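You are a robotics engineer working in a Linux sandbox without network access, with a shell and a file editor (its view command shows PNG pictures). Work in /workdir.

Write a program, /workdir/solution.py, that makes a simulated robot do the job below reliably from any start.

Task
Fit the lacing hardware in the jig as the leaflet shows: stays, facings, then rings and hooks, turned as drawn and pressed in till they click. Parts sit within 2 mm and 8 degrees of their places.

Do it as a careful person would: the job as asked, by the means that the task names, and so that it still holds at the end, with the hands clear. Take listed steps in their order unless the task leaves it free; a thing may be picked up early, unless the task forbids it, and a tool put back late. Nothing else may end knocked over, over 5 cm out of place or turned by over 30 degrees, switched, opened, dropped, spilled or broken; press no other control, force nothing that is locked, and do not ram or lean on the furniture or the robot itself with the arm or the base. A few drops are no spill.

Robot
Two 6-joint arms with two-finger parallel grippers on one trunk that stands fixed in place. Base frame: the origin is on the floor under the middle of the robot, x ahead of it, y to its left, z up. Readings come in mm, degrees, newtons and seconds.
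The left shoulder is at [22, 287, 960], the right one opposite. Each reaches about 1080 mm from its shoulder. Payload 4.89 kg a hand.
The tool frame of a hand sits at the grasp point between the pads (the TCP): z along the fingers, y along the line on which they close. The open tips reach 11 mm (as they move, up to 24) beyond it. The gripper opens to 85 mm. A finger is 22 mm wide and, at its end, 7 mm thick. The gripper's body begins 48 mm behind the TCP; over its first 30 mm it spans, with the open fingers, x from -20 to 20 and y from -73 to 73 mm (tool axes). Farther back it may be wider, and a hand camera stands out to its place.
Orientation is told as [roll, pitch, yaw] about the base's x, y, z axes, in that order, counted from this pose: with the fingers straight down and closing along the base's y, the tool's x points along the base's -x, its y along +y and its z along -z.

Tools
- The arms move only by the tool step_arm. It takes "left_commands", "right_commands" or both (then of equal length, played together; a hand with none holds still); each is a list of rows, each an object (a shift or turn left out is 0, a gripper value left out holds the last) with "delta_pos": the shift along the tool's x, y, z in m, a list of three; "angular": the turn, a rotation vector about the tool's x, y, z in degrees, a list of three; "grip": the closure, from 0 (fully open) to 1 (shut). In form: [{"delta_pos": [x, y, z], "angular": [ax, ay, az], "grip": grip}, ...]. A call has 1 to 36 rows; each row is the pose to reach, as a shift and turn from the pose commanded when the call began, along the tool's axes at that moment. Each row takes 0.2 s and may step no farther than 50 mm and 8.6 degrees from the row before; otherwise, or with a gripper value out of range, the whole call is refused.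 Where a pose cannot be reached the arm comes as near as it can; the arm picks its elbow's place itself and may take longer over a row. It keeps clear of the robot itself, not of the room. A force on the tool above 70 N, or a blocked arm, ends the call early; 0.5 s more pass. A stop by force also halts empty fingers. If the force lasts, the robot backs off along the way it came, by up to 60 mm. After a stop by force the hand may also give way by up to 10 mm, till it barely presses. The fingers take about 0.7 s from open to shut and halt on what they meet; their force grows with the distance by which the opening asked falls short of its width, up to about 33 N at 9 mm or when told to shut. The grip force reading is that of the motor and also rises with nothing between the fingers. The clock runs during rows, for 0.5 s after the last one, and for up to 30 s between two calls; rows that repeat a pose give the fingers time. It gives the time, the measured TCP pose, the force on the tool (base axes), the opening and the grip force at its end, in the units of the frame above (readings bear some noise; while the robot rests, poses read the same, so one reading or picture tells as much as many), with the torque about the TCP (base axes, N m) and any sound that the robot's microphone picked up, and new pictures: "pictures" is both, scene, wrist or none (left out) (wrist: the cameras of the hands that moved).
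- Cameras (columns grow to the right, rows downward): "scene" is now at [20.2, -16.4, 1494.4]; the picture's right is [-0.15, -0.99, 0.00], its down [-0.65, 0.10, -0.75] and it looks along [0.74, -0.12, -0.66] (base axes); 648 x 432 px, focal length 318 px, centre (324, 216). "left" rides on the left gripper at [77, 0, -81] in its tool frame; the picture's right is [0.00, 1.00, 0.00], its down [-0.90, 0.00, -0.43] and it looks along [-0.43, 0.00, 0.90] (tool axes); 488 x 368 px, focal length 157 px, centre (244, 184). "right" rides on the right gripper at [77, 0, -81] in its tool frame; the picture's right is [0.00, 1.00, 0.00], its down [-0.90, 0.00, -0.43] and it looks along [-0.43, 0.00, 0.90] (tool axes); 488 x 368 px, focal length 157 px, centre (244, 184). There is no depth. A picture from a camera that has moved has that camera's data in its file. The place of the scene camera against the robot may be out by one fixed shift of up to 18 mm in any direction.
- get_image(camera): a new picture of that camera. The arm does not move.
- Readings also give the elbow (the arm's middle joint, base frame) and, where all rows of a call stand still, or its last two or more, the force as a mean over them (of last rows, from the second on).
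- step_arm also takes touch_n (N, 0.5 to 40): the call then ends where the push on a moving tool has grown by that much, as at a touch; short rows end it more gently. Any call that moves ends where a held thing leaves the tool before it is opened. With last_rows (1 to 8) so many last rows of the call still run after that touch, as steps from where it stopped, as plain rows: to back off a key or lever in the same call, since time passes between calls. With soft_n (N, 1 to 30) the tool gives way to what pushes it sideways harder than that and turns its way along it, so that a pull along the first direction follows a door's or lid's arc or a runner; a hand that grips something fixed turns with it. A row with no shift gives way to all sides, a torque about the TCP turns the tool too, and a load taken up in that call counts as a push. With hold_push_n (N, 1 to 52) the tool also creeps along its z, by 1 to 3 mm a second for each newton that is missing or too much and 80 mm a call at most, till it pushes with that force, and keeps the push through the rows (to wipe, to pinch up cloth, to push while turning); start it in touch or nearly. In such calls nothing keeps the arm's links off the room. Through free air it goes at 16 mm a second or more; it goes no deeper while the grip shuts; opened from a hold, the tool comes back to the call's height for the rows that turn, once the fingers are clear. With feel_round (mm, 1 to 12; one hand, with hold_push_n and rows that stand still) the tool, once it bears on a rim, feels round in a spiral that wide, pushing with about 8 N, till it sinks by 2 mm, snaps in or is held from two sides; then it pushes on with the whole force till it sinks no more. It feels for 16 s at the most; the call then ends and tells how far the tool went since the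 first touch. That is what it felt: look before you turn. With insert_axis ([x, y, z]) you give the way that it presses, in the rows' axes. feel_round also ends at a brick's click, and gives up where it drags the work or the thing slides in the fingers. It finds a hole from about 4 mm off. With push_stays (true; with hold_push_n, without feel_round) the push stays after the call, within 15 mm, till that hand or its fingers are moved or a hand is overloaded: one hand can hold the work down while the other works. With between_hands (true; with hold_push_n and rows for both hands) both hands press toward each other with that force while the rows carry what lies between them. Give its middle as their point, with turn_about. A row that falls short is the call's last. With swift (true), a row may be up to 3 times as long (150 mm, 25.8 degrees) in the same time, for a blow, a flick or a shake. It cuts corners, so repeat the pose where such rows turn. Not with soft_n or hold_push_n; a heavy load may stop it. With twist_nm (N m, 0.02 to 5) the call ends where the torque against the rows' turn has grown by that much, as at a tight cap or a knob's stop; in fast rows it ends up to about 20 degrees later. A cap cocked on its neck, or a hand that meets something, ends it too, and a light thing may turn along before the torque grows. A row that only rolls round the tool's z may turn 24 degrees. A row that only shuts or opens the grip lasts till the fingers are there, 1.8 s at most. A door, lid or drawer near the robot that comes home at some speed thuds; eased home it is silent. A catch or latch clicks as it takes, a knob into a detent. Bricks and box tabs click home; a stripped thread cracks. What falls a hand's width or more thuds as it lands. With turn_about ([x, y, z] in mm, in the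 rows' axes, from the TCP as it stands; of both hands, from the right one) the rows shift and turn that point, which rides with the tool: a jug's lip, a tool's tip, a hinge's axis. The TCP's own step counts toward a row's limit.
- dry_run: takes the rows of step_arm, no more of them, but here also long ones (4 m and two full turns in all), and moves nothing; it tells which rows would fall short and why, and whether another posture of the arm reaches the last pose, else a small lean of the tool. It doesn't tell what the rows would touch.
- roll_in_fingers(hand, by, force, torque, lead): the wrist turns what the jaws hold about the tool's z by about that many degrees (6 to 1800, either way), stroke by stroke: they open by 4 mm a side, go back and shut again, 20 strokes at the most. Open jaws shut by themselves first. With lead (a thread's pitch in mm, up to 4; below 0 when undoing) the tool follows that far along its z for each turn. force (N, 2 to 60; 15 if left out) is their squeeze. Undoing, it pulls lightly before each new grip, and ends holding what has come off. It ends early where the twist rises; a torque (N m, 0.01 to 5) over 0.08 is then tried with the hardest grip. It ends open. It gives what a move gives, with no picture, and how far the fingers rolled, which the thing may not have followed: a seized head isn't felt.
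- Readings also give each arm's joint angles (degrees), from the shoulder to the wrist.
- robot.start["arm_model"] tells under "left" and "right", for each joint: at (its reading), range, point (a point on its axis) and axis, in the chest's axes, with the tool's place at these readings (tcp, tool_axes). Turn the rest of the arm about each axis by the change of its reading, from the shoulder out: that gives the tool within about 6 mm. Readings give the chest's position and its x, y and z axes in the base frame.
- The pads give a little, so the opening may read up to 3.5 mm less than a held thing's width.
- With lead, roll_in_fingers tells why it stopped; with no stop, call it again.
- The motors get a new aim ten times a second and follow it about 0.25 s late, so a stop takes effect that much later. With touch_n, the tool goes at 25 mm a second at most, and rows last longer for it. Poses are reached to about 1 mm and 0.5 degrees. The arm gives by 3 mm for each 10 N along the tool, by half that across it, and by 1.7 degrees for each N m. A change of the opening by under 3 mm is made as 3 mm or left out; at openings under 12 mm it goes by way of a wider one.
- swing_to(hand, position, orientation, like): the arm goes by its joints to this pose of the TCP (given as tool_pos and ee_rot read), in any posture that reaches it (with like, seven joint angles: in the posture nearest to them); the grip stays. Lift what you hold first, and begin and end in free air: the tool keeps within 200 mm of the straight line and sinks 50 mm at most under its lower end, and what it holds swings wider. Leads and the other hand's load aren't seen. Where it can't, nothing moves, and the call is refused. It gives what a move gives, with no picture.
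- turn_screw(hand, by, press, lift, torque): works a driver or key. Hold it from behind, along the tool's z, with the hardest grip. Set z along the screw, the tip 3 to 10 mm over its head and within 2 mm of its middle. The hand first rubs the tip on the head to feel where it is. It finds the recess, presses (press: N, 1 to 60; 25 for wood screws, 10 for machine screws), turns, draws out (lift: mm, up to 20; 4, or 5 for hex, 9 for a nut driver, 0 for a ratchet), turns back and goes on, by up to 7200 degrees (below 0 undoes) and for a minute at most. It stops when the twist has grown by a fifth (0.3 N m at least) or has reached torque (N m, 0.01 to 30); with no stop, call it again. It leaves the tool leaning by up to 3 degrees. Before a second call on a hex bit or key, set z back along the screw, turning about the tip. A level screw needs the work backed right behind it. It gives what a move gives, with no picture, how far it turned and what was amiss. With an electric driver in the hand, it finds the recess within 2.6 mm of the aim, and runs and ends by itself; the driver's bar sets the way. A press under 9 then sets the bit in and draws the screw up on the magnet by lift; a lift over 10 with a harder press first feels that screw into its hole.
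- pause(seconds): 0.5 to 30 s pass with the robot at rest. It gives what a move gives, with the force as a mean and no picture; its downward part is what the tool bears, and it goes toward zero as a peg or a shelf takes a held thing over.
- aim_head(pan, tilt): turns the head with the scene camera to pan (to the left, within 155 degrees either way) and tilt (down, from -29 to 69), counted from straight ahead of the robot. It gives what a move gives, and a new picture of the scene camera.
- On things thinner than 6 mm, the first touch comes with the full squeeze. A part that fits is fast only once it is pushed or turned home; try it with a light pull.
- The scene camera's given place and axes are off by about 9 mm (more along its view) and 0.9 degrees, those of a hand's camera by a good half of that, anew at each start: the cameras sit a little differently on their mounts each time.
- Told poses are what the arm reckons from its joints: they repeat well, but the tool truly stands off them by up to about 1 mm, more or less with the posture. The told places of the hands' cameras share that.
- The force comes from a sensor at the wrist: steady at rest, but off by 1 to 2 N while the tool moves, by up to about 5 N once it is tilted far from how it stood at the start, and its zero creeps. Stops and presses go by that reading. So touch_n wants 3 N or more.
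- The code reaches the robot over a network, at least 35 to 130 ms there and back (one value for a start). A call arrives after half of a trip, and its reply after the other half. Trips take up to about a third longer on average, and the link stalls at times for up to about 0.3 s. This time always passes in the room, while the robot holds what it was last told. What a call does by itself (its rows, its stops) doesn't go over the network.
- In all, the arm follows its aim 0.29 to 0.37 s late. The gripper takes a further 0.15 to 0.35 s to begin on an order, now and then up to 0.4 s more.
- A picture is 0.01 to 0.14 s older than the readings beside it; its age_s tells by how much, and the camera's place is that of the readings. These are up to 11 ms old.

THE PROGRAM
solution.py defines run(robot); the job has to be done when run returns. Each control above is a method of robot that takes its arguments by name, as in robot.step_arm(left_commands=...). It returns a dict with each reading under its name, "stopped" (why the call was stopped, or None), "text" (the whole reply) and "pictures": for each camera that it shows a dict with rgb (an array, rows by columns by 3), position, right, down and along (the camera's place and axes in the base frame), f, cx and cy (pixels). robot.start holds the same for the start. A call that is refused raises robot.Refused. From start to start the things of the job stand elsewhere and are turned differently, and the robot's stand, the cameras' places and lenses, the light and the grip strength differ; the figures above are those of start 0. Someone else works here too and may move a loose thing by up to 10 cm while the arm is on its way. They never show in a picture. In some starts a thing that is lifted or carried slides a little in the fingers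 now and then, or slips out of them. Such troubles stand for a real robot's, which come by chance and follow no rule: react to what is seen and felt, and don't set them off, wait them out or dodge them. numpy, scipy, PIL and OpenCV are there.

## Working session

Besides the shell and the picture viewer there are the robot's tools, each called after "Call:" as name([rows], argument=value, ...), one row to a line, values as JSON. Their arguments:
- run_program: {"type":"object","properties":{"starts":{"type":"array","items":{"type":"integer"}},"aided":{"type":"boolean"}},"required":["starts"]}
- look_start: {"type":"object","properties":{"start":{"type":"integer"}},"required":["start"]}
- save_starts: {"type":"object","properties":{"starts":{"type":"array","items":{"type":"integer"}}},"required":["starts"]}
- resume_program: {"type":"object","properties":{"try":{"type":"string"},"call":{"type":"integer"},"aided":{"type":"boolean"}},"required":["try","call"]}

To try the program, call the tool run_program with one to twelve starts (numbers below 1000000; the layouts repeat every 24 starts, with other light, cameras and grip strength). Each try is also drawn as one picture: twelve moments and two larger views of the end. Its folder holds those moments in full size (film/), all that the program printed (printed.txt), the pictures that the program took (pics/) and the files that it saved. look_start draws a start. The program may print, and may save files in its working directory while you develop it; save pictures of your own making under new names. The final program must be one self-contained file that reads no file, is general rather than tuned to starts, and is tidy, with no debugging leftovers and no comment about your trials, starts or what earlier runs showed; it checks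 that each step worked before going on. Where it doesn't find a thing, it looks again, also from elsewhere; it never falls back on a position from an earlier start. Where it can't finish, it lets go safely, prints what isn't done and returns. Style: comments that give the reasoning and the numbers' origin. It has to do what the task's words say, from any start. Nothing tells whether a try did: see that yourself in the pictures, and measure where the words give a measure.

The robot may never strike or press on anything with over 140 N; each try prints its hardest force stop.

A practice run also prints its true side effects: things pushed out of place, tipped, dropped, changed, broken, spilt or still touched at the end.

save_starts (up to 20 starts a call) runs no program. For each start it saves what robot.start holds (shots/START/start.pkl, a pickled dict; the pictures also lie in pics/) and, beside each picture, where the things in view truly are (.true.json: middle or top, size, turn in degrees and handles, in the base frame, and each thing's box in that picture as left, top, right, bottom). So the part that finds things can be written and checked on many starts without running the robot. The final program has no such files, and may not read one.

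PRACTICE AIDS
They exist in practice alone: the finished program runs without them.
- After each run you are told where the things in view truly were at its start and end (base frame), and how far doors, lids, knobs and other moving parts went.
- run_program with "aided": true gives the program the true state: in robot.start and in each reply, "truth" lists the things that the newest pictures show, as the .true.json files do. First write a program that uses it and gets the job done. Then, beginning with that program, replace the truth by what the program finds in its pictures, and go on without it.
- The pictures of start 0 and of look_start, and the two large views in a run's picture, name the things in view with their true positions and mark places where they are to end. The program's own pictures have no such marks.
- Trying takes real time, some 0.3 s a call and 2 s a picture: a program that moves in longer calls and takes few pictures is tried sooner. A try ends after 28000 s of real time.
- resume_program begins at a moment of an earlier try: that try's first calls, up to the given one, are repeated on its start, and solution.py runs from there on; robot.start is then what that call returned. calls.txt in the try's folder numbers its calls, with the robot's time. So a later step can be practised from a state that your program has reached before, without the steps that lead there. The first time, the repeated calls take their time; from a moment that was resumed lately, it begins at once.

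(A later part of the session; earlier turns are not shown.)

```bash
cd /workdir && cat src/c_parts.py src/d_find.py src/d_strip.py
```

```text
# ------------------------------------------------------------------ rings and hooks
# Part frame: origin where the pin leaves the plate, z up when fitted, y toward the loop
# or the hook's back wall. The shapes were fitted to close pictures of the parts.

PIN = 9


def lump(half_width, y0, y1, z0, z1, radii, x=0):
    """Surface points and normals of a box with edges rounded by radii along x, y, z."""
    low, high, radii = np.array([x - half_width, y0, z0]), np.array([x + half_width, y1, z1]), np.array(radii)
    points = np.stack(np.meshgrid(*(np.linspace(a, b, int((b - a) / .25) + 2) for a, b in zip(low, high))), -1)
    points = points[((points == low) | (points == high)).any(-1)]
    core = np.clip(points, low + radii, high - radii)
    out = unit((points - core) / radii)
    return np.hstack([core + radii * out, unit(out / radii)])


def plate(half_width, nose, back):
    return [lump(half_width, nose, back, 0, 2.4, (4, 4, .2)), lump(half_width, nose + 4, back, 0, 2.4, (.4, .4, .4)),
            lump(1.6, -1.6, 1.6, -PIN, 0, (1.6, 1.6, 4)), lump(1.6, -1.6, 1.6, -5, .5, (1.6, 1.6, .2))]


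def hook(half_width, tongue, top):
    return plate(half_width, -8.1, 8.4) + [
        lump(tongue, 6, 8.4, 1, top, (.6, .6, .6)),  # back wall
        lump(tongue, -5, 8.4, top - 2.4, top, (.6, .6, .6)),  # tongue
        lump(2.9, -6.3, -.5, 1.2, 3.6, (2.9, 2.9, 1.2))]  # dome


def ring():
    bow = [(x, y, y) for x, y, _ in heading(np.linspace(0, 180, 36)) * 7.5 + 12.35 * Y]
    return plate(5.7, -7.3, 8.9) + [
        lump(5.5, 4, 10.3, 1, 7.4, (2, 2, 2)),  # barrel
        lump(4.7, -6.4, 3, 0, 4.7, (4.7, 4.7, 2.35))] + [  # dome, then the loop's wire
        lump(1, a - 1, b + 1, 3.1, 5.1, (1, 1, 1), x) for x, a, b in bow + [(-7.5, 8, 12.35), (7.5, 8, 12.35)]]


def strokes(image, spread, floor):
    """An image's edges as complex numbers of twice their angle, so that light on dark
    counts like dark on light. Their strength is taken against that of the edges nearby."""
    slope = cv2.Sobel(image, -1, 1, 0, scale=1 / 8) + 1j * cv2.Sobel(image, -1, 0, 1, scale=1 / 8)
    twice = (slope ** 2).sum(2)
    strength = np.sqrt(abs(twice))
    return twice / (strength + 1e-6) / (cv2.GaussianBlur(strength, (0, 0), spread) + floor)


def pairs(field):
    return np.stack([field.real, field.imag], -1).astype(np.float32)


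def yellow(rgb):
    return (rgb[..., 1] - rgb[..., 2]) / (rgb[..., 1] + 5)


def facing(along):
    """Frames whose z runs along the given directions."""
    right = unit(np.cross(along, (.01, .02, 1)))
    return np.stack([right, np.cross(unit(along), right), unit(along)], -1)


class Patch:
    """A piece of a view, redrawn on the x-y plane of a frame, and its edges."""

    CELL, HALF = .5, 80  # mm a pixel, and pixels from the middle to the border

    def __init__(self, view, frame, neighbours=(), half=(HALF, HALF), cell=CELL):
        self.camera, self.cell, half = rigid(frame[:3, :3], view.eye), cell, np.array(half, int)
        origin = carry(inv(self.camera), frame[:3, 3])
        self.distance, self.centre = origin[2], half - origin[:2] / cell
        points = carry(frame, plane(*(np.arange(-n, n + 1) * cell for n in half), 0).swapaxes(0, 1))
        self.rgb = cv2.remap(view.rgb.astype(np.float32), view.pixels(points).astype(np.float32), None,
                             cv2.INTER_CUBIC, borderMode=cv2.BORDER_REPLICATE).clip(0, 255)
        light = np.log(cv2.GaussianBlur(self.rgb, (0, 0), .6) + 12)
        grey = light.mean(2, keepdims=True)
        # Colour weighs three times: shadows have none, so it tells a part from its shadow.
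        edges = strokes(np.dstack([grey, 1.5 * (light - grey)]), 3, .03)
        taken = np.zeros(edges.shape, np.uint8)  # edges that a known neighbour accounts for
        for other in neighbours:
            u, v = np.rint(self.pixels(carry(other.pose, other.shape.points))).clip(0, 2 * half).astype(int).T
            taken[v, u] = 1
        self.edges = pairs(edges * view.shows(points, 1, anywhere=True) * (1 - cv2.dilate(taken, None)))

    def pixels(self, points):
        local = (points - self.camera[:3, 3]) @ self.camera[:3, :3]
        return self.centre + local[..., :2] / local[..., 2:] * self.distance / self.cell


def close_up(view, point, neighbours=()):
    """What a camera aimed straight at a point would see round it."""
    return Patch(view, rigid(facing(point - view.eye), point), neighbours)


class Shape:
    """A kind of part: its surface, and its outlines from all sides."""

    SIDES, SPINS = 300, 30  # both about 12 degrees apart

    def __init__(self, name, lumps, sure, grips):
        self.name, self.sure, self.grips, cloud = name, sure, grips, np.vstack(lumps)
        cloud = cloud[np.unique(np.rint(cloud[:, :3] / .25), axis=0, return_index=True)[1]]
        self.points, self.normals = cloud[:, :3].astype(np.float32), cloud[:, 3:].astype(np.float32)
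        self.low, self.high = self.points.min(0), self.points.max(0)
        self.sparse = self.points[np.unique(np.rint(self.points / 1.3), axis=0, return_index=True)[1]]
        self.middle = (self.low + self.high) / 2
        self.half = int(norm(self.points - self.middle, axis=1).max()) + 2
        k = np.arange(self.SIDES) + .5  # a Fibonacci spiral spreads the sides evenly
        up = 1 - 2 * k / self.SIDES
        self.sides = facing(heading(137.508 * k) * np.sqrt(1 - up ** 2)[:, None] + up[:, None] * Z)
        self.outlines = None

    def draw(self, seen, distance):
        """Edges and depths of the part at a pose in a camera's frame, and where that drawing is centred."""
        # Each point fills its whole cell, which would fatten the part by 0.2 mm all round.
        points, normals = carry(seen, self.points - .2 * self.normals), self.normals @ seen[:3, :3].T
        order = np.flatnonzero(dot(points, normals) < .2 * distance)
        order = order[np.argsort(-points[order, 2])]
        points, middle, half = points[order], carry(seen, self.middle), 2 * self.half + 4
        corner = np.rint(middle[:2] / middle[2] * distance / Patch.CELL) - half
        u, v = (np.rint(points[:, :2] / points[:, 2:] * distance / Patch.CELL) - corner).clip(0, 2 * half).astype(int).T
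        image = np.zeros((2 * half + 1, 2 * half + 1, 4), np.float32)
        image[v, u] = np.c_[normals[order], points[:, 2]]
        solid = image[..., 3:] > 0
        depth = np.where(solid, image[..., 3:], middle[2] + 25).astype(np.float32)
        soft = cv2.GaussianBlur(np.dstack([.5 * image[..., :3], solid, depth / 25]).astype(np.float32), (0, 0), .8)
        return strokes(soft, 3, .12), cv2.erode(depth, np.ones((5, 5))), corner, solid[..., 0]

    def edges(self, pose, patch, count=300):
        """Points of the part that make edges in a patch, and the strokes that they should meet there."""
        seen = inv(patch.camera) @ pose
        field, depth, corner, _ = self.draw(seen, patch.distance)
        v, u = np.nonzero(abs(field) > .55)
        v, u = v[::len(v) // count + 1], u[::len(u) // count + 1]
        rays = np.c_[(np.c_[u, v] + corner) * Patch.CELL / patch.distance, np.ones(len(u))]
        weight = np.sqrt((abs(field) > .55).sum()) / len(u)
        return carry(inv(seen), rays * depth[v, u][:, None]), pairs(field[v, u]) * weight

    def tint(self, pose, patches):
        """How yellow the part is at a pose."""
        inside = carry(pose, self.sparse * .85)
        return np.mean([np.median(yellow(lookup(patch.rgb, patch.pixels(inside)))) for patch in patches])

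    def coarse(self, field):
        return cv2.GaussianBlur(field, (0, 0), 1.4)[::2, ::2]

    def guesses(self, patches, point, reach, count):
        """Poses within reach (mm) of a point whose outlines best meet the edges in all patches."""
        if self.outlines is None:
            drawn = [self.draw(shift(Z * 80) @ rigid(side.T) @ shift(-self.middle), 80)[0] for side in self.sides]
            self.outlines = unit(np.array([self.coarse(pairs(field))[2:-2, 2:-2].ravel() for field in drawn]))
        spins = np.arange(self.SPINS) * 360 / self.SPINS
        turns = (turn(spins[:, None] * Z)[:, None, :3, :3] @ self.sides.swapaxes(1, 2)).reshape(-1, 3, 3)
        steps = np.arange(-reach, reach + .1, 1.25)
        places = point + grid(steps, steps, steps)
        places = places[norm(places - point, axis=1) <= reach]
        tables, size, half = [], 2 * self.half + 1, self.half + reach
        for patch in patches:
            # Spin the picture instead of the outlines; one product then tries all sides at all shifts.
            table = np.empty((self.SPINS, self.SIDES, (2 * reach + 1) ** 2), np.float32)
            for k, spin in enumerate(spins):
                warp = cv2.getRotationMatrix2D((Patch.HALF,) * 2, spin, 1)
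                warp[:, 2] += 2 * half - Patch.HALF
                field = self.coarse(cv2.warpAffine(patch.edges, warp, (4 * half + 1,) * 2))
                field = pairs((field @ (1, 1j)) * np.exp(-2j * np.radians(spin)))
                windows = np.lib.stride_tricks.sliding_window_view(field, (size, size, 2))
                table[k] = self.outlines @ windows.reshape(-1, size * size * 2).T
            seen = patch.camera[:3, :3].T @ turns
            side = cKDTree(self.sides[:, :, 2]).query(seen[:, 2])[1]
            rest = seen @ self.sides[side]
            spin = np.rint(np.arctan2(rest[:, 1, 0], rest[:, 0, 0]) / 2 / np.pi * self.SPINS).astype(int) % self.SPINS
            spot = (patch.pixels(places) - Patch.HALF) @ (1, 1j) * Patch.CELL * np.exp(-1j * np.radians(spins))[:, None]
            u, v = np.moveaxis(np.rint(pairs(spot)).clip(-reach, reach).astype(int) + reach, -1, 0)
            tables.append((table[spin, side], spin, v * (2 * reach + 1) + u))
        hopeful = np.argsort(-sum(table.max(1) for table, _, _ in tables))[:1200]
        scores = sum(np.take_along_axis(table[hopeful], spot[spin[hopeful]], 1) for table, spin, spot in tables)
        poses = (rigid(turns[hopeful], places[scores.argmax(1)]) @ shift(-self.middle))[np.argsort(-scores.max(1))]
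        kept = []
        while len(poses) and len(kept) < count:
            kept.append(poses[0])
            poses = poses[norm(turn_of(inv(poses[0]) @ poses), axis=1) > 24]
        return kept

    def settle(self, patches, pose, shares, doubt=(4, 4, 4, .7, .7, .7)):
        """Moves a pose to where its edges meet the pictures' best; gives the score and the pose."""
        for share in shares:
            edges = [self.edges(pose, patch) for patch in patches]
            pose = climb(lambda poses: agreement(patches, edges, poses), pose, self.middle, share * np.array(doubt))
        return agreement(patches, [self.edges(pose, patch) for patch in patches], pose[None])[0], pose


def agreement(patches, edges, poses):
    return np.mean([(lookup(patch.edges, patch.pixels(carry(poses, points))) * wanted).sum((1, 2))
                    for patch, (points, wanted) in zip(patches, edges)], 0)


def climb(score, pose, middle, doubt, rounds=6, tries=60):
    """Seeks the best pose nearby: tries some at random, and draws the next ones like the best fifth."""
    chance, mean = np.random.default_rng(0), np.zeros(6)
    for _ in range(rounds):
        steps = chance.normal(size=(tries // 2, 6)) * doubt
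        steps = mean + np.vstack([steps, -steps])
        best = steps[np.argsort(-score(pose @ shift(middle) @ twist(steps) @ shift(-middle)))[:tries // 5]]
        doubt = .3 * doubt + .7 * np.sqrt(((best - mean) ** 2).mean(0))
        mean = best.mean(0)
    return pose @ shift(middle) @ twist(mean) @ shift(-middle)


# With each shape: the score that lies between those of real parts and of other busy spots,
# and its two sure grips, lengthwise and across: the axis, and the points that the pads touch.
RING = Shape("ring", ring(), 19, [(Y, [(0, -7.6, 1.2), (0, 21.1, 4.1)]), (X, [(-8.7, 10.5, 4.1), (8.7, 10.5, 4.1)])])
BLACK = Shape("black hook", hook(6.8, 4.7, 11.7), 17,
              [(Y, [(0, -8.3, 1.2), (0, 8.5, 1.2)]), (X, [(-7, 0, 1.2), (7, 4, 1.2)])])
SILVER = Shape("silver hook", hook(5.7, 3.3, 9.8), 13,
               [(Y, [(0, -8.3, 1.2), (0, 8.5, 1.2)]), (X, [(-6, 0, 1.2), (6, 4, 1.2)])])
# The leaflet: from TOE on, four rings, the black locking hook and three silver speed hooks.
ROW = [RING] * 4 + [BLACK] + [SILVER] * 3


class Part:
    def __init__(self, shape, pose):
        self.shape, self.pose = shape, pose

    @property
    def middle(self):
        return carry(self.pose, self.shape.middle)

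    @property
    def points(self):
        return carry(self.pose, self.shape.sparse)

    @property
    def box(self):
        return np.array([self.points.min(0), self.points.max(0)])

    def hole(self, holes=TRAY_HOLES):
        """The hole that the part stands in, if any."""
        apart = norm(holes - self.pose[:3, 3], axis=1)
        return holes[apart.argmin()] if apart.min() < 2.5 and angle(self.pose[:3, 2], Z) < 12 else None

    def rests(self):
        """A real part lies neither deep in a fixture nor high in the air, but its pin may be in a hole."""
        pin = carry(self.pose, -6 * Z)
        in_hole = norm((HOLES - pin)[:, :2], axis=1).min() < 3.5
        return -2.5 < box_gap(self.points[self.shape.sparse[:, 2] > (0 if in_hole else -PIN)], SOLIDS).min() < 8


HOLES = np.vstack([TRAY_HOLES] + [jig_holes(side, JIG_FLOOR) for side in (-1, 1)])


def surface(points):
    """The height of the fixtures under each point."""
    inside = ((points[..., None, :2] > SOLIDS[:, 0, :2]) & (points[..., None, :2] < SOLIDS[:, 1, :2])).all(-1)
    return (inside * SOLIDS[:, 1, 2]).max(-1)


def clarity(view, points, border=6):
    """From 0 to 1, how well a view shows points: from near by, and from above."""
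    sight = view.eye - points
    return (view.shows(points, border) * np.clip((58 - angle(sight, Z)) / 25, 0, 1)
            * np.clip((260 - norm(sight, axis=-1)) / 140, 0, 1))


def busy_map(views, holes):
    """Spots over the bench, and how much the views show edges of mixed directions there.

    The fixtures' edges are straight and shadows are soft, so this singles out small parts.
    """
    spots = plane(np.arange(-140, 200, 2.), np.arange(-500, 370, 2.), 0)
    spots[..., 2] = surface(spots) + 6
    total, weight = 0, 1e-3
    for view in views:
        light = np.log(cv2.GaussianBlur(view.rgb.astype(np.float32), (0, 0), .7) + 12)
        twice = ((cv2.Sobel(light, -1, 1, 0) + 1j * cv2.Sobel(light, -1, 0, 1)) ** 2).mean(2)
        edges = pairs(twice / (abs(twice) + .16))
        for hole in holes[find_holes(view, holes, 2)[0]]:
            rim = view.pixels(hole + HOLE_RIM * heading(np.arange(0, 360, 30)))
            cv2.fillConvexPoly(edges, np.rint(rim).astype(np.int32), 0)
        busy = cv2.GaussianBlur(norm(edges, axis=2), (0, 0), 5) - norm(cv2.GaussianBlur(edges, (0, 0), 5), axis=2)
        clear = clarity(view, spots)
        total, weight = total + clear * view.sample(spots, busy), weight + clear
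    return spots, total / weight * (weight > .15)


def best_views(views, point, count):
    """The clearest views of a point, from different sides."""
    worth, chosen = np.array([clarity(view, point, 15) for view in views]), []
    while len(chosen) < count and worth.max() > .05:
        chosen.append(views[worth.argmax()])
        worth *= [min(angle(view.eye - point, chosen[-1].eye - point) / 35, 1) for view in views]
    return chosen


def recognise(views, point, others, reach, count):
    """The part near a point, if there is one, and its score's lead over other turns of it."""
    neighbours = [other for other in others if norm(other.middle - point) < 50]
    patches = [close_up(view, point, neighbours) for view in views]
    # Brass reads about 0.6 on this scale, wood 0.3 to 0.45, steel and the bench 0.
    brass = np.mean([(yellow(patch.rgb[55:-55, 55:-55]) > .5).mean() for patch in patches]) > .03
    for shapes in [[RING]] * int(brass) + [[SILVER, BLACK]]:
        found = []
        for shape in shapes:
            fits = [shape.settle(patches, pose, [1.5]) for pose in shape.guesses(patches, point, reach, count)]
            fits = [shape.settle(patches, pose, [1, .5]) for _, pose in sorted(fits, key=first)[count // 2:]]
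            fits = [(score, pose) for score, pose in fits if Part(shape, pose).rests()]
            if fits:
                score, pose = max(fits, key=first)
                rivals = [rival for rival, other in fits if norm(turn_of(inv(pose) @ other)) > 30]
                tint = shape.tint(pose, patches)
                if score > shape.sure and (tint > .35 if shape is RING else tint < .18):
                    # The larger shape has more edges to score with, so it must win by a tenth.
                    found.append((score / (1.1 if shape is BLACK else 1), score / max(rivals + [1]), Part(shape, pose)))
        if found:
            _, lead, part = max(found, key=first)
            hole = part.hole()
            if hole is not None:  # the hole leaves nothing open but the part's turn and a little play
                upright = shift(hole) @ turn(Z * bearing(part.pose[:3, 0]))
                part.pose = part.shape.settle(patches, upright, [1, .5], (0, 0, 2, .2, .2, .1))[1]
            return part, lead
    return None, 0


# ------------------------------------------------------------------ stays and facings
# Strip frame: origin on the top face, amid the holes, on the line of the first four.

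class Strip:
    def __init__(self, kind, side):
        self.kind, self.side, self.thick = kind, side, STRIPS[kind]["thick"]
        self.name = f"{'near' if side < 0 else 'far'} {kind}"
        self.pose = shift((side * STRIPS[kind]["rack_x"], RACK_Y, RACK_TOP + self.thick))
        self.seat = shift((side * ROW_X, 0, STRIPS[kind]["seat"] + self.thick))
        self.holes = row_holes(side)
        corners = np.c_[STRIP_OUTLINE * (side, 1), np.zeros(len(STRIP_OUTLINE))]
        sides = np.roll(corners, -1, 0) - corners
        outline = [(corner + way * share, np.cross(Z, unit(way))) for corner, way in zip(corners, sides)
                   for share in np.arange(1, norm(way), 2) / norm(way)]
        rims = [(hole + 2.1 * way, way) for hole in self.holes for way in heading(np.arange(0, 360, 20))]
        self.rim, normals = np.array(outline + rims).swapaxes(0, 1)
        self.strokes = pairs((normals @ (1, 1j, 0)) ** 2) / len(normals)

    @property
    def points(self):
        return carry(self.pose, self.rim)

    def edges_at(self, y):
        """The strip's two long edges at a place along it."""
        outer, inner = STRIP_OUTLINE[8:1:-1], STRIP_OUTLINE[11:]
        return np.array([(self.side * np.interp(y, edge[:, 1], edge[:, 0]), y, 0) for edge in (inner, outer)])

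    def search(self, view, guesses, reach, cell):
        """The best match of outline and holes within reach (mm) of any of the guessed poses."""
        half = np.rint(np.array([40, 110]) / cell).astype(int)
        drawn = np.zeros((*(2 * half[::-1] + 1), 2), np.float32)
        u, v = (np.rint(self.rim[:, :2] / cell).astype(int) + half).T
        np.add.at(drawn, (v, u), self.strokes)
        drawn, margin, found = cv2.GaussianBlur(drawn, (0, 0), .7), int(reach / cell), []
        for guess in guesses:
            patch = Patch(view, guess, half=half + margin, cell=cell)
            fit = cv2.matchTemplate(patch.edges, drawn, cv2.TM_CCORR)
            v, u = np.unravel_index(fit.argmax(), fit.shape)
            pose = guess @ shift(cell * np.array([u - margin, v - margin, 0]))
            found.append((fit.max() * self.has_colour(view, pose), pose))
        return max(found, key=first)

    def has_colour(self, view, pose):
        """Red over green is about 0.35 on leather, 0.2 on wood and under 0.1 on a stay."""
        points = carry(pose, self.holes + (self.side * 7, 0, 0))
        red, green, _ = np.median(view.sample(points), 0) + 1
        return 1 - green / red > .24 if self.kind == "facing" else 1 - green / red < .14

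    def settle(self, views, pose, doubt):
        """Moves a pose within its doubt to where the edges meet best; gives the score and the pose."""
        for cell, share in ((1.5, 1), (1, .5), (.5, .25), (.5, .12)):
            patches = [Patch(view, pose, half=(55 / cell, 125 / cell), cell=cell) for view in views]
            edges = [(self.rim, self.strokes)] * len(views)
            pose = climb(lambda poses: agreement(patches, edges, poses), pose, np.zeros(3), share * np.array(doubt))
        shown = np.mean([view.shows(carry(pose, self.rim), anywhere=True) for view in views])
        return agreement(patches, edges, pose[None])[0] / max(shown, .4), pose

    def miss(self):
        """How far the end holes lie from their places in the jig."""
        return carry(self.pose, self.holes[[0, -1]]) - carry(self.seat, self.holes[[0, -1]])
```

```bash
cd /workdir && cat src/e_plan.py; cat t7.py; cat off.py
```

```text
# ------------------------------------------------------------------ choosing grasps
# Costs are rough odds against success, on the scale of one for each degree by which
# a pin still leans when it is let go.

YAWS = np.arange(0, 360, 15)


class Table:
    """Columns of equal length; indexing picks rows."""

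    def __init__(self, **columns):
        self.__dict__ = columns

    def __getitem__(self, rows):
        return Table(**{name: column[rows] for name, column in vars(self).items()})

    def __len__(self):
        return len(self.cost)

    @staticmethod
    def join(tables):
        return Table(**{name: np.concatenate([vars(table)[name] for table in tables]) for name in vars(tables[0])})

    def best(self, count=None):
        return self[np.argsort(self.cost)[:count]]


def finger_gap(tools, width, opening, solids, others):
    """How near the fingers come to walls and to other things, open or shut; below 0 if they hit."""
    boxes = finger_boxes(opening)
    boxes[:, 1, 2] += tip_reach(width) - tip_reach(opening)
    points = carry(tools, finger_sweep(width, opening))
    gap, low_end, high_end = np.full(len(tools), 9.), points.min(1) - 9, points.max(1) + 9
    for low, high in solids:  # to skim a top is harmless, so only points below it count
        near = ((low_end < high) & (high_end > low)).all(1) & (low_end[:, 2] + 9 < high[2] + .15) & (gap > 0)
        aside = box_gap(points[near, :, :2], [(low[:2], high[:2])])
        gap[near] = np.minimum(gap[near], np.where(points[near, :, 2] < high[2] + .15, aside, 9).min(1))
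    for other in others:
        cloud = other.points[::3]
        near = ((low_end < cloud.max(0)) & (high_end > cloud.min(0))).all(1) & (gap > 0)
        gap[near] = np.minimum(gap[near], box_gap(carry(inv(tools[near]), cloud), boxes).min(1) - .7)
    return gap


def hand_fits(hand, tools, opening, others):
    solids = np.concatenate([SOLIDS] + [[other.box] for other in others])
    fits = hand.reaches(tools)
    fits[fits] = hand.spare(tools[fits], opening, 5, False, solids) > 0
    return fits


def lowest_finger(tools, width):
    """Height of the fingers' lowest corner, for tools that close along a level line."""
    return tools[..., 2, 3] + tip_reach(width) * tools[..., 2, 2] - 11 * abs(tools[..., 2, 0])


def grips(part, kinds):
    """Lines to close along: kind, axis, width, the two points that the pads touch, and a cost.

    Kinds 0 and 1 are the shape's sure grips. Kind 2 is any level line, to get a part out of a corner.
    """
    for kind, (axis, touched) in enumerate(part.shape.grips):
        if kind in kinds:
            touched = np.array(touched)
            yield kind, part.pose[:3, :3] @ axis, np.ptp(touched @ axis), carry(part.pose, touched), 4 * kind
    if 2 in kinds:
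        points = part.points
        for axis in heading(np.r_[np.arange(0, 180, 15), bearing(part.pose[:3, :3].T)]):
            along = points @ axis
            touched = np.array([points[along < along.min() + .6].mean(0), points[along > along.max() - .6].mean(0)])
            # A grip whose two points do not face each other twists the part as it shuts.
            yield 2, axis, np.ptp(along), touched, 12 + .7 * angle(touched[1] - touched[0], axis)


def holds(hand, part, others, kinds):
    """The free grasps of a part."""
    tables = []
    for kind, axis, width, touched, cost in grips(part, kinds):
        if abs(axis[2]) > .65:
            continue
        down = unit(axis * axis[2] - Z)
        frame = rigid(np.stack([np.cross(axis, down), axis, down], 1), touched.mean(0))
        pitch, flip, aside, depth = grid(
            np.arange(-60, 61, 7.5 if kind < 2 else 15), (0, 180), (-8.5, -6, -3, 0, 3, 6, 8.5),
            (1, 1.5, 2, 2.4, 3.2, 4.2, 5.5, 7.5, 10) if kind < 2 else (2, 3.2, 5, 7.5)).T
        tools = (frame @ turn(pitch[:, None] * Y) @ turn(flip[:, None] * Z)
                 @ shift(aside[:, None] * X + (depth - tip_reach(width))[:, None] * Z))
        local = carry(inv(tools), touched)
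        cover = np.minimum(11 - abs(local[..., 0]), tip_reach(width) - local[..., 2]).min(1)
        same = np.ones(len(tools))
        table = Table(tool=tools, width=width * same, kind=kind * same,
                      cost=cost + 25 / np.maximum(cover, .1) + .1 * angle(tools[:, :3, 2], -Z))
        table = table[(cover > .7) & (lowest_finger(tools, width) > 0)]
        table = table[hand_fits(hand, table.tool, width + 8, others)]
        for play in (8, 4.5) if len(table) else ():
            gap = finger_gap(table.tool, width, width + play, hand.job.solids, others)
            tables.append(table[gap > .5])
            tables[-1].opening = tables[-1].width + play
            tables[-1].cost += 12 / gap[gap > .5] + 40 / play
    if not tables:
        return []
    grasps = Table.join(tables)
    for failed in hand.job.failures:  # after a miss, try something else
        grasps.cost += 25 * ((norm(grasps.tool[:, :3, 3] - failed[:3, 3], axis=1) < 12)
                             & (abs(grasps.tool[:, :3, 1] @ failed[:3, 1]) > .95))
    return grasps


def stand_costs(hands, seat):
    """For each hole of the tray and each of YAWS: how far a hand must lean to take a part from there to a seat."""
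    pitch, flip = grid(np.arange(-30, 31, 7.5), (0, 180)).T
    grasps = turn(pitch[:, None] * Y) @ turn(flip[:, None] * Z) @ shift(Z * 25) @ DOWN
    stands = shift(TRAY_HOLES)[:, None, None] @ turn(YAWS[:, None, None] * Z) @ grasps
    leans = np.min([np.where(hand.reaches(stands, -4) & hand.reaches(seat @ grasps, -4), abs(pitch), 50)
                    for hand in hands], (0, 3))
    return np.max([np.roll(leans, step, 1) for step in (-1, 0, 1)], 0)  # a part turns a little as it drops in


def plan_fitting(hand, part, others, seat):
    """The best lengthwise grasp from above that also suits a seat in the jig, or None."""
    grasps = holds(hand, part, others, [0])
    if not len(grasps):
        return None
    grasps.goal = seat @ inv(part.pose) @ grasps.tool
    grasps.lean = angle(grasps.goal[:, :3, 2], -Z)
    grasps.cost += grasps.lean + abs(carry(inv(grasps.goal), seat[:3, 3])[:, 0])
    grasps = grasps[(grasps.lean < 35) & (lowest_finger(grasps.goal, grasps.width) > seat[2, 3] - .3)]
    grasps = grasps[hand_fits(hand, grasps.goal, 36, others)]
    if len(grasps):
        grasps = grasps[finger_gap(grasps.goal, grasps.width[0], grasps.width[0] + 4.5, [], others) > .3]
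    return grasps.best()[0] if len(grasps) else None


def plan_move(hand, part, others, kinds, place_costs):
    """The best grasp and place on the tray to bring a part nearer to standing in a hole, or None.

    A grasp can only turn a part about the line that it closes along. If that brings the pin within
    50 degrees of plumb it is aimed at a hole; else the part is laid down, to be grasped anew.
    """
    grasps = holds(hand, part, others, kinds)
    if not len(grasps):
        return None
    # First the hand's pitch at the tray, with the hole at the origin.
    pitches = np.arange(-80, 81, 5)
    ways = grasps.best(1200)
    ways = ways[np.repeat(np.arange(len(ways)), len(pitches))]
    ways.pitch = np.resize(pitches, len(ways))
    tools = turn(ways.pitch[:, None] * Y) @ DOWN
    poses = tools @ inv(ways.tool) @ part.pose
    ways.lean = angle(poses[:, :3, 2], Z)
    head = part.shape.sparse[part.shape.sparse[:, 2] > 0][::8]
    tip = carry(poses, (1.2 - PIN) * Z) - 1.2 * Z
    fingers = lowest_finger(tools, ways.width)
    body = (poses[:, 2, :3] @ head.T).min(1) + poses[:, 2, 3]
    ways.sink = np.minimum(fingers, body) - tip[:, 2]  # how deep the pin may go
    ways.aimed = (ways.lean < 50) & (ways.sink > 2.2)
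    drop = np.maximum(np.minimum(body, tip[:, 2]) - fingers, 0)
    ways.cost += .05 * abs(ways.pitch) + np.where(ways.aimed, ways.lean + 40 / np.maximum(ways.sink, 1),
                                                  75 + 2 * drop + .3 * np.maximum(ways.lean - 60, 0))
    spot = np.where(ways.aimed[:, None], tip, carry(poses, part.shape.middle))
    spot[:, 2] = np.minimum(np.minimum(fingers, body), np.where(ways.aimed, np.inf, tip[:, 2]))
    ways.goal = shift(-spot) @ tools
    # Then the hole and the side that the hand comes from, for the best way at each pitch.
    ways = Table.join([ways[ways.pitch == pitch].best(1) for pitch in pitches])
    hole, yaw = grid(np.flatnonzero(np.isfinite(place_costs[:, 0])), YAWS).T
    count = len(ways)
    ways = ways[np.repeat(np.arange(count), len(hole))]
    ways.hole = np.tile(hole, count).astype(int)
    ways.goal = shift(TRAY_HOLES[ways.hole]) @ turn(np.tile(yaw, count)[:, None] * Z) @ ways.goal
    ways.pose = ways.goal @ inv(ways.tool) @ part.pose
    rolls = posture(hand.mirror, hand.board @ np.stack([ways.tool, ways.goal]))[3]
    yaw = np.rint(bearing(ways.pose[:, :3, 0]) / 15).astype(int) % len(YAWS)
    borders = (abs(TRAY_HOLES[:, :2] - TRAY_HOLES[:, :2].mean(0)) > 40).sum(1)[ways.hole]
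    # A part that is laid down may roll, and is best grasped again if its top faces the free side, the robot's.
    ways.cost += .02 * abs(rolls[0] - rolls[1]) + np.where(
        ways.aimed, place_costs[ways.hole, yaw] + (1 + ways.lean / 12) * borders,
        .2 * place_costs[ways.hole].min(1) + 6 * borders + 4 * ways.pose[:, 0, 2])
    ways = ways.best()
    for start in range(0, len(ways), 800):
        some = ways[start:start + 800]
        some = some[hand_fits(hand, some.goal, 36, others)]
        for k in range(len(some)):
            way = some[k]
            if (box_gap(carry(way.pose, part.shape.sparse), [other.box for other in others]).min() > 8
                    and finger_gap(way.goal[None], way.width, way.width + 7, [], others)[0] > 3):
                return way
    return None


def plan_drag(hand, part, others):
    """For a part that no grasp reaches: shut fingers on its top, and the way toward the most room."""
    points = part.points
    top, ways = points[points[:, 2] > points[:, 2].max() - 1].mean(0), heading(np.arange(0, 360, 30))
    walls = [box for box in hand.job.solids if box[1, 2] > points[:, 2].min() + 2]
    rest = np.vstack([other.points[::5] for other in others])

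    def room(moved):
        return min(box_gap(moved, walls).min(), cKDTree(rest).query(moved)[0].min(), moved[:, 0].min() - BENCH_EDGE)

    way = max(ways, key=lambda way: room(points[::4] + 5 * way) + min(room(points[::4] + 12 * way), 8))
    lean, side, spin = grid((0, 15, 30), np.arange(0, 360, 45), np.arange(0, 360, 30)).T
    tools = shift(top) @ turn(lean[:, None] * heading(side)) @ turn(spin[:, None] * Z) @ DOWN @ shift(-Z * tip_reach(0))
    costs = lean + hand.effort(tools) + 30 / np.maximum(finger_gap(tools, 0, 0, hand.job.solids, others), .1)
    ways = Table(tool=tools, goal=shift(12 * way) @ tools, cost=costs)
    ways = ways[hand_fits(hand, ways.tool, 0, others) & hand_fits(hand, ways.goal, 0, others)]
    return ways.best()[0] if len(ways) else None


def plan_strip(hand, strip, others):
    """The best grasp across a strip that also suits its seat, or None.

    The fingers must come between the jig's two rims, and hold best toward TOE, where the strip hardly
    tapers. The camera should look along it. The tips go 2.7 mm deep: under a stay, but not a facing.
    """
    tables = []
    for y, cost in ((44, 0), (28, 10), (12, 20), (-16, 30), (-36, 40)):
        ends = np.array([strip.edges_at(y + step) for step in (-11, 11)])
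        along, width = ends[1].mean(0) - ends[0].mean(0), norm(ends[0, 0] - ends[0, 1])
        pitch, flip = grid(np.arange(-30, 31, 5), (0, 180)).T
        tools = turn(Z * (bearing(along) + flip)[:, None]) @ turn(pitch[:, None] * Y) @ DOWN
        tools = shift(ends.mean((0, 1)) - Z * (lowest_finger(tools, width) + 2.7)[:, None]
                      - tip_reach(width) * tools[:, :3, 2] * (1, 1, 0)) @ tools
        same = np.ones(len(tools))
        table = Table(tool=strip.pose @ tools, goal=strip.seat @ tools, width=width * same,
                      opening=(width + 10) * same, cost=cost + abs(pitch) + flip / 2)
        gap = finger_gap(shift(Z * 1.5) @ table.tool, width, width + 10, hand.job.solids, others)
        table.cost += 20 / np.maximum(gap, .1)
        tables.append(table[hand_fits(hand, table.tool, 38, []) & hand_fits(hand, table.goal, 38, [])])
    ways = Table.join(tables)
    for failed in hand.job.failures:
        ways.cost += 15 * (norm(ways.tool[:, :3, 3] - failed[:3, 3], axis=1) < 10)
    return ways.best()[0] if len(ways) else None
from off import *
ims=[]
for a in sys.argv[3:]:
    run,ns=a.split(':')
    for n in ns.split(','):
        v=loadv(f'runs/{run}/v{int(n):03d}.pkl'); im=cv2.resize(v.rgb,None,fx=float(sys.argv[1]),fy=float(sys.argv[1]),interpolation=cv2.INTER_CUBIC); cv2.putText(im,f'{run} {n}',(3,14),0,.5,(255,0,0),1); ims.append(im)
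sheet(ims,int(sys.argv[2]))
import pickle,glob,sys,time
for _f in sorted(glob.glob('/workdir/src/[a-x]_*.py')): exec(compile(open(_f).read(),_f,'exec'))
np.set_printoptions(precision=2, suppress=True, linewidth=200)
def loadv(f,cal=None):
    d=pickle.load(open(f,'rb')); d['rgb']=cv2.imdecode(d['png'],1)
    r=d['read']; h=d['hand']; roll,pitch,yaw=r[h+'_ee_rot']
    base=shift(r[h+'_tool_pos'])@turn(Z*yaw)@turn(Y*pitch)@turn(X*roll)@DOWN
    B,M=(d['board'],d['mount']) if cal is None else cal[h]
    v=View(d,inv(B)@base@M,inv(B)@base); v.d=d; v.base=base; v.hand=h; v.tag=d['tag']; v.n=int(f[-7:-4]); v.B=B; v.M=M
    return v
def loadrun(run):
    st=pickle.load(open(f'/workdir/runs/{run}/cal.pkl','rb'))
    cal={h['name']:(h['board'],h['mount']) for h in st['hands']}
    return [loadv(f,cal) for f in sorted(glob.glob(f'/workdir/runs/{run}/v[0-9]*.pkl'))]
def crop(v,at,r=22,n=240):
    w=unit(at-v.eye); a=unit(np.cross(w,Z)+1e-6*X); b=np.cross(w,a); s=np.linspace(-r,r,n)
    P=at+s[None,:,None]*a+s[:,None,None]*b
    uv=v.pixels(P).astype(np.float32)
    im=cv2.remap(v.rgb,uv,None,cv2.INTER_CUBIC)
    def to(pts):
        d=pts-v.eye; q=d*(((at-v.eye)@w)/(d@w))[...,None]+v.eye-at
        return np.stack([q@a,q@b],-1)*(n-1)/(2*r)+(n-1)/2
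    return im,to
def sheet(ims,cols,out='/workdir/tmp/v.png'):
    H=max(i.shape[0] for i in ims); W=max(i.shape[1] for i in ims); o=np.zeros((H*((len(ims)+cols-1)//cols),W*cols,3),np.uint8)
    for k,i in enumerate(ims):
        r,c=divmod(k,cols); o[r*H:r*H+i.shape[0],c*W:c*W+i.shape[1]]=np.clip(i,0,255) if i.ndim==3 else np.clip(i,0,255)[...,None]
    cv2.imwrite(out,o[:,:,::-1])
```

Call:
run_program(starts=[0,3], aided=true)

```text
start 0: the program ran to its end; ended at 246 s after 87 calls; force stops 0; side effects: none; picture: runs/014_start0/film.png
truly, at the start (base frame, mm): white backing stay middle [698.0, 121.0, 777.0], turned -90.0 degrees; leather facing middle [649.0, 121.0, 777.0], turned -90.0 degrees; white backing stay middle [766.0, 121.0, 777.0], turned 90.0 degrees; leather facing middle [815.0, 121.0, 777.0], turned 90.0 degrees; brass lace ring middle [634.0, -164.0, 768.0], turned -49.0 degrees; brass lace ring middle [621.0, -444.0, 765.0], turned 170.0 degrees; brass lace ring middle [834.0, -171.0, 768.0], turned 78.0 degrees; brass lace ring middle [712.0, -321.0, 778.0], turned -90.0 degrees; brass lace ring middle [695.0, -455.0, 768.0], turned -80.0 degrees; brass lace ring middle [840.0, -394.0, 767.0], turned 97.0 degrees; silver speed hook middle [626.0, -364.0, 767.0], turned 152.0 degrees; silver speed hook middle [625.0, -322.0, 767.0], turned 174.0 degrees; silver speed hook middle [751.0, -393.0, 779.0], turned -90.0 degrees; silver speed hook middle [848.0, -335.0, 769.0], turned -47.0 degrees; silver speed hook middle [632.0, -55.0, 774.0], turned 96.0 degrees; black locking hook middle [688.0, -255.0, 775.0], turned 26.0 degrees
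truly, at the end (base frame, mm): white backing stay middle [682.0, -120.0, 789.0], turned -97.0 degrees; leather facing middle [649.0, 121.0, 777.0], turned -90.0 degrees; white backing stay middle [766.0, 121.0, 777.0], turned 90.0 degrees; leather facing middle [815.0, 121.0, 777.0], turned 90.0 degrees; brass lace ring middle [635.0, -162.0, 768.0], turned -50.0 degrees; brass lace ring middle [845.0, -272.0, 765.0], turned 27.0 degrees; brass lace ring middle [831.0, -170.0, 768.0], turned 72.0 degrees; brass lace ring middle [712.0, -321.0, 778.0], turned -90.0 degrees; brass lace ring middle [695.0, -455.0, 768.0], turned -80.0 degrees; brass lace ring middle [840.0, -394.0, 767.0], turned 97.0 degrees; silver speed hook middle [827.0, -95.0, 774.0], turned -95.0 degrees; silver speed hook middle [750.0, -393.0, 779.0], turned -90.0 degrees; silver speed hook middle [848.0, -335.0, 769.0], turned -47.0 degrees; silver speed hook middle [632.0, -55.0, 774.0], turned 96.0 degrees; black locking hook middle [802.0, -420.0, 775.0], turned 178.0 degrees; setting jig middle [732.0, -120.0, 778.0], turned -90.0 degrees
END fitted 0 laid 0 sim 246 real 207 cpu 49 mem 278

start 3: the program ran to its end; ended at 280 s after 102 calls; force stops 0; side effects: lace leaflet is still touched; picture: runs/014_start3/film.png
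truly, at the start (base frame, mm): white backing stay middle [648.0, 171.0, 777.0], turned -90.0 degrees; leather facing middle [599.0, 171.0, 777.0], turned -90.0 degrees; white backing stay middle [716.0, 171.0, 777.0], turned 90.0 degrees; leather facing middle [765.0, 171.0, 777.0], turned 90.0 degrees; brass lace ring middle [550.0, -321.0, 766.0], turned 63.0 degrees; brass lace ring middle [617.0, -307.0, 778.0], turned -90.0 degrees; brass lace ring middle [575.0, -39.0, 768.0], turned -7.0 degrees; brass lace ring middle [765.0, -395.0, 769.0], turned 45.0 degrees; brass lace ring middle [567.0, -126.0, 765.0], turned 64.0 degrees; brass lace ring middle [571.0, -257.0, 765.0], turned -23.0 degrees; silver speed hook middle [674.0, -205.0, 774.0], turned -34.0 degrees; silver speed hook middle [705.0, -403.0, 766.0], turned 145.0 degrees; silver speed hook middle [624.0, -398.0, 766.0], turned -37.0 degrees; black locking hook middle [700.0, -308.0, 780.0], turned 138.0 degrees; black locking hook middle [745.0, -343.0, 780.0], turned -90.0 degrees; setting jig middle [682.0, -70.0, 778.0], turned -90.0 degrees
truly, at the end (base frame, mm): leather facing middle [639.0, -72.0, 788.0], turned -90.0 degrees; white backing stay middle [724.0, -71.0, 785.0], turned 90.0 degrees; leather facing middle [765.0, 171.0, 777.0], turned 90.0 degrees; brass lace ring middle [617.0, -307.0, 778.0], turned -90.0 degrees; brass lace ring middle [575.0, -39.0, 768.0], turned -8.0 degrees; brass lace ring middle [571.0, -257.0, 765.0], turned -23.0 degrees; brass lace ring middle [793.0, -140.0, 765.0], turned -58.0 degrees; pen middle [860.0, 140.0, 765.0], turned -10.0 degrees; setting jig middle [682.0, -70.0, 778.0], turned -90.0 degrees; hardware kit board middle [682.0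, -45.0, 769.0], turned -90.0 degrees; sticker backing card middle [865.0, 260.0, 761.0], turned -90.0 degrees; detector switch middle [918.0, 250.0, 796.0], slid to 0.0 (shut 0.0, open 16.0); boot upper middle [919.0, -81.0, 827.0], turned -86.0 degrees; boot tongue middle [914.0, -83.0, 868.0], turned to -0.0 degrees (shut 0.0, open 75.0); bundle ticket middle [1020.0, 125.0, 760.0], turned 0.0 degrees; leaflet middle [618.0, 468.0, 938.0], turned -98.0 degrees
truly, parts that move: boot tongue turns from 0 (shut) to 75 (open) degrees: -0 at the start, -0 to -0 on the way, -0 at the end; detector switch slides from 0 (shut) to 16 (open) mm: 0 at the start, 0 to 0 on the way, 0 at the end
END fitted 0 laid 3 sim 280 real 275 cpu 33 mem 269
```

```bash
cd /workdir && cut -c1-330 runs/014_start0/log.txt; echo; cut -c1-330 runs/014_start3/log.txt
```

```text
left [   0.     0.    -0.1  732.5 -119.4  759.9] [-0.1  0.3 -0.2 -2.   2.8 -8. ]
right [   0.    -0.    -0.3  733.1 -119.4  759.8] [-0.3 -0.4 -0.  -1.3 -5.7  1.3]
[115 v31 c34] inspect [ 116. -274.    6.] -> rin [ 109.6 -273.2    7.5] yaw 98 t12 (2, np.float64(25.62)) [('bra', array([ 108.3, -274.1,    7.2]), 97.0, 12)]
[122 v33 c36] inspect [-108. -246.    6.] -> sil [-105.6 -245.2    7. ] yaw 157 t114 (2, np.float64(1.22)) [('sil', array([-105.9, -245.2,    7.2]), 152.0, 113)]
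[132 v36 c39] inspect [  54. -298.   14.] -> None (3, 0) []
[147 v39 c42] inspect [-104. -212.    6.] -> sil [-106.3 -202.1    6.7] yaw 168 t53 (3, np.float64(22.47)) [('sil', array([-107.1, -203.2,    7.2]), 174.0, 52)]
[147 v39 c42] SURVEY 15 rin [-98.5 -43.9   7.9] yaw -49 t5; rin [ -20.1 -200.8   18.4] yaw -88 t0 HOLE; rin [101.9 -50.4   8.4] yaw 81 t7; sil [  71.6 -300.3   16. ] yaw -179 t104; rin [ 112.4 -152.3    5.3] yaw 30 t61; rin [  33.1 -304.3    8. ] yaw -24 t3; bla [ -44.  -135.6   15.2] yaw 24 t103; sil [95.1 25.9 13.8] yaw -90 t1
[156 v41 c44] strip near stay [0.2 0.5 0.1] [  5.8 241.7  -7.4   6.  241.7  -7.9] [(-90.0, 0)]
[156 v41 c44] DO carry_strip right pick 1 width 27.6 opening 37.5 cost 2.2
trying again: something slipped out of the right hand
[167 v41 c49]   let go [-26.4 286.   59.7] F [0.4, 0.7, -0.1] w 23.1 stopped in row 4 (right hand): the held thing left the tool; the comma 
[175 v43 c53] strip near stay [ 0.3  0.2 -2.1] [  9.9 228.5  -7.2   3.8 228.9  -8. ] [(-92.0, 0)]
[175 v43 c53] DO carry_strip right pick 0 width 27.6 opening 37.5 cost 2.2
trying again: the fingers shut on 23.4 mm, not 27.6
[185 v43 c57]   let go [-23.9 272.5  42.4] F [-0.4, -0.6, 3.5] w 23.4 None 
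[193 v45 c61] strip near stay [ 0.2  0.2 -3.2] [ 13.2 228.3  -7.2   3.9 229.   -7.8] [(-93.0, 0)]
[193 v45 c61] DO carry_strip right pick 0 width 28.4 opening 38.4 cost 12.2
[205 v45 c66]   took 27.6 at [ 0.1 -0.   0.3]
[206 v46 c67]   held [  0.    0.1  -0.9  -0.5 -10.3   0. ]
trying again: something slipped out of the right hand
[209 v46 c69]   let go [-33.7  38.2  55.4] F [1.2, 0.0, 0.3] w 24.5 stopped in row 4 (right hand): the held thing left the tool; the comma 
[217 v48 c73] strip near stay [ 0.4  1.6 -1.4] [ 0.4 -0.2  4.7 -3.7  0.1  3.9] [(-91.0, 0)]
[217 v48 c73] DO carry_strip right pick 2 width 27.6 opening 37.5 cost 2.2
trying again: something slipped out of the right hand
[228 v48 c78]   let go [-32.6  44.   64.2] F [1.0, 0.2, 0.2] w 23.1 stopped in row 4 (right hand): the held thing left the tool; the comma 
[235 v50 c82] strip near stay [ 0.3  0.9 -2.5] [-0.3 -0.8  4.3 -7.6 -0.3  3.6] [(-93.0, 0)]
[235 v50 c82] DO carry_strip right pick 1 width 28.4 opening 38.4 cost 12.2
trying again: the fingers shut on 23.1 mm, not 28.4
[245 v50 c86]   let go [-34.2  27.6  52.8] F [3.6, -0.5, 3.5] w 23.1 None 
Traceback (most recent call last):
  File "solution.py", line 1684, in guarded
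    try: f()
         ~^^
  File "solution.py", line 1724, in work
    for strip in job.strips: job.lay(strip)
                             ~~~~~~~^^^^^^^
  File "solution.py", line 1468, in lay
    self.attempt(hand, way, self.carry_strip, strip, min(.9 + .2 * attempt, 1.6))
    ~~~~~~~~~~~~^^^^^^^^^^^^^^^^^^^^^^^^^^^^^^^^^^^^^^^^^^^^^^^^^^^^^^^^^^^^^^^^^
  File "solution.py", line 1650, in g
    r = f(self, *a, **k)
  File "solution.py", line 1398, in attempt
    self.let_go(hand)
    ~~~~~~~~~~~^^^^^^
  File "solution.py", line 1650, in g
    r = f(self, *a, **k)
  File "solution.py", line 1383, in let_go
    hand.move(hand.pose @ shift(-22 * Z), stride=6)
    ~~~~~~~~~^^^^^^^^^^^^^^^^^^^^^^^^^^^^^^^^^^^^^^
  File "solution.py", line 439, in move
    return self.play(poses[1:] + poses[-1:] * rest, **options)
           ~~~~~~~~~^^^^^^^^^^^^^^^^^^^^^^^^^^^^^^^^^^^^^^^^^^
  File "solution.py", line 416, in play
    raise Trouble(f"something slipped out of the {self.name} hand")
<run_path>.Trouble: something slipped out of the right hand

END fitted 0 laid 0 sim 246 real 207 cpu 49 mem 278

left [  0.    0.    0.1 682.5 -69.7 759.7] [ 0.4 -0.2 -0.  -0.3  3.9  5.4]
right [ -0.1  -0.1  -0.  681.8 -70.  759.5] [-0.6  0.5 -0.3 -1.7  4.1 -0.2]
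[87 v29 c32] SURVEY 16 rin [-107.1   31.1    7.5] yaw -7 t19; rin [-114.8  -56.2    4. ] yaw 60 t53; rin [-131.1 -250.8    6.3] yaw 5 t90; rin [ -65.9 -237.1   18.2] yaw -90 t0 HOLE; rin [-110.4 -186.6    4.8] yaw -31 t62; rin [110.2 -70.    3.8] yaw -58 t49; sil [  28.6 -138.3   14.3] yaw 170 t110; sil [  -8.1 -134.1   14.3] ya
[112 v31 c34] strip near stay [0.1 0.1 0.1] [  8.  241.6  -6.8   8.2 241.6  -7. ] [(-90.0, 0)]
[112 v31 c34] DO carry_strip right pick 0 width 27.6 opening 37.5 cost 2.2
trying again: the fingers shut on 23.2 mm, not 27.6
[123 v31 c38]   let go [-24.2 286.   42.6] F [-1.3, -0.2, 3.8] w 23.2 None 
[131 v33 c42] strip near stay [ 0.  -0.1 -1. ] [ 13.5 241.4  -6.8  10.6 241.6  -6.9] [(-91.0, 0)]
[131 v33 c42] DO carry_strip right pick 0 width 28.4 opening 38.4 cost 12.2
trying again: the fingers shut on 23.9 mm, not 28.4
[142 v33 c46]   let go [-19.6 269.   42.7] F [-0.7, -0.5, 3.1] w 23.9 None 
[149 v35 c50] strip near stay [ 0.1  0.1 -1.2] [ 14.5 241.3  -6.9  10.9 241.5  -7.1] [(-91.0, 0)]
[149 v35 c50] DO carry_strip right pick 0 width 27.6 opening 37.5 cost 17.2
[162 v35 c55]   took 27.4 at [-0.1  0.1  0.1]
[163 v36 c56]   held [ 0.1  0.1  0.  -0.4 -1.6  0.6]
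[168 v37 c59]   held [ 0.4 -0.1  0.   0.  -0.1 -0.2]
[176 v37 c61]   let go [-32.   45.6  48.4] F [-1.0, -0.2, -0.1] w 27.4 None 
[184 v39 c65] strip near stay [0.2 0.3 0.1] [ 0.3 -0.7  1.2  0.5 -0.7  0.8] [(-90.0, 0)]
[190 v41 c67] strip far stay [0.1 0.9 0.1] [ -7.8 241.4  -7.1  -7.6 241.5  -7.3] [(90.0, 0)]
[190 v41 c67] DO carry_strip right pick 10 width 27.6 opening 37.5 cost 12.2
[202 v41 c72]   took 27.4 at [-0.1 -0.1 -0.3]
[203 v42 c73]   held [-0.1 -0.  -0.4 -0.5 -0.1 -0.2]
[208 v43 c76]   held [ 0.3 -0.1  0.  -0.   0.  -0.3]
[217 v43 c78]   let go [32.9 39.6 49.7] F [-1.3, -0.2, -0.2] w 27.4 None 
[225 v45 c82] strip far stay [0.2 0.7 0.3] [-0.2 -0.5  1.   0.5 -0.5  0.4] [(90.0, 0)]
[230 v47 c84] strip near facing [ 0.1 -0.9  0. ] [-41.  241.7  -9.1 -40.8 241.7  -9.5] [(-90.0, 0)]
[230 v47 c84] DO carry_strip right pick 1 width 27.6 opening 37.5 cost 2.2
[242 v47 c89]   took 27.4 at [ 0.  -0.2  0.1]
[243 v48 c90]   held [-0.5 -0.  -0.  -0.4  0.2  0.4]
[248 v49 c93]   held [ 1.4 -0.   0.   0.  -2.9 -0.8]
[257 v49 c95]   let go [-32.5  47.4  50.4] F [-3.1, 1.0, 0.6] w 27.4 None 
[265 v51 c99] strip near facing [0.3 1.8 0.1] [-0.4 -0.8  0.9 -0.2 -0.8  0.3] [(-90.0, 0)]
Traceback (most recent call last):
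  File "solution.py", line 1684, in guarded
    try: f()
         ~^^
  File "solution.py", line 1724, in work
    for strip in job.strips: job.lay(strip)
                             ~~~~~~~^^^^^^^
  File "solution.py", line 1460, in lay
    self.find_strip(strip)
    ~~~~~~~~~~~~~~~^^^^^^^
  File "solution.py", line 1650, in g
    r = f(self, *a, **k)
  File "solution.py", line 1406, in find_strip
    views = [self.look_down(carry(strip.pose, np.array([7 * strip.side, y, 0])), 135, strip.points[::12])
             ~~~~~~~~~~~~~~^^^^^^^^^^^^^^^^^^^^^^^^^^^^^^^^^^^^^^^^^^^^^^^^^^^^^^^^^^^^^^^^^^^^^^^^^^^^^^
  File "solution.py", line 1260, in look_down
    return hand.look(pose)
           ~~~~~~~~~^^^^^^
  File "solution.py", line 486, in look
    self.travel(pose, load, rest=2, pictures="wrist")
    ~~~~~~~~~~~^^^^^^^^^^^^^^^^^^^^^^^^^^^^^^^^^^^^^^
  File "solution.py", line 460, in travel
    self.move(*stations, **options)
    ~~~~~~~~~^^^^^^^^^^^^^^^^^^^^^^
  File "solution.py", line 439, in move
    return self.play(poses[1:] + poses[-1:] * rest, **options)
           ~~~~~~~~~^^^^^^^^^^^^^^^^^^^^^^^^^^^^^^^^^^^^^^^^^^
  File "solution.py", line 427, in play
    raise Trouble(f"the {self.name} arm fell short of a pose")
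<run_path>.Trouble: the left arm fell short of a pose

END fitted 0 laid 3 sim 280 real 275 cpu 33 mem 269
```

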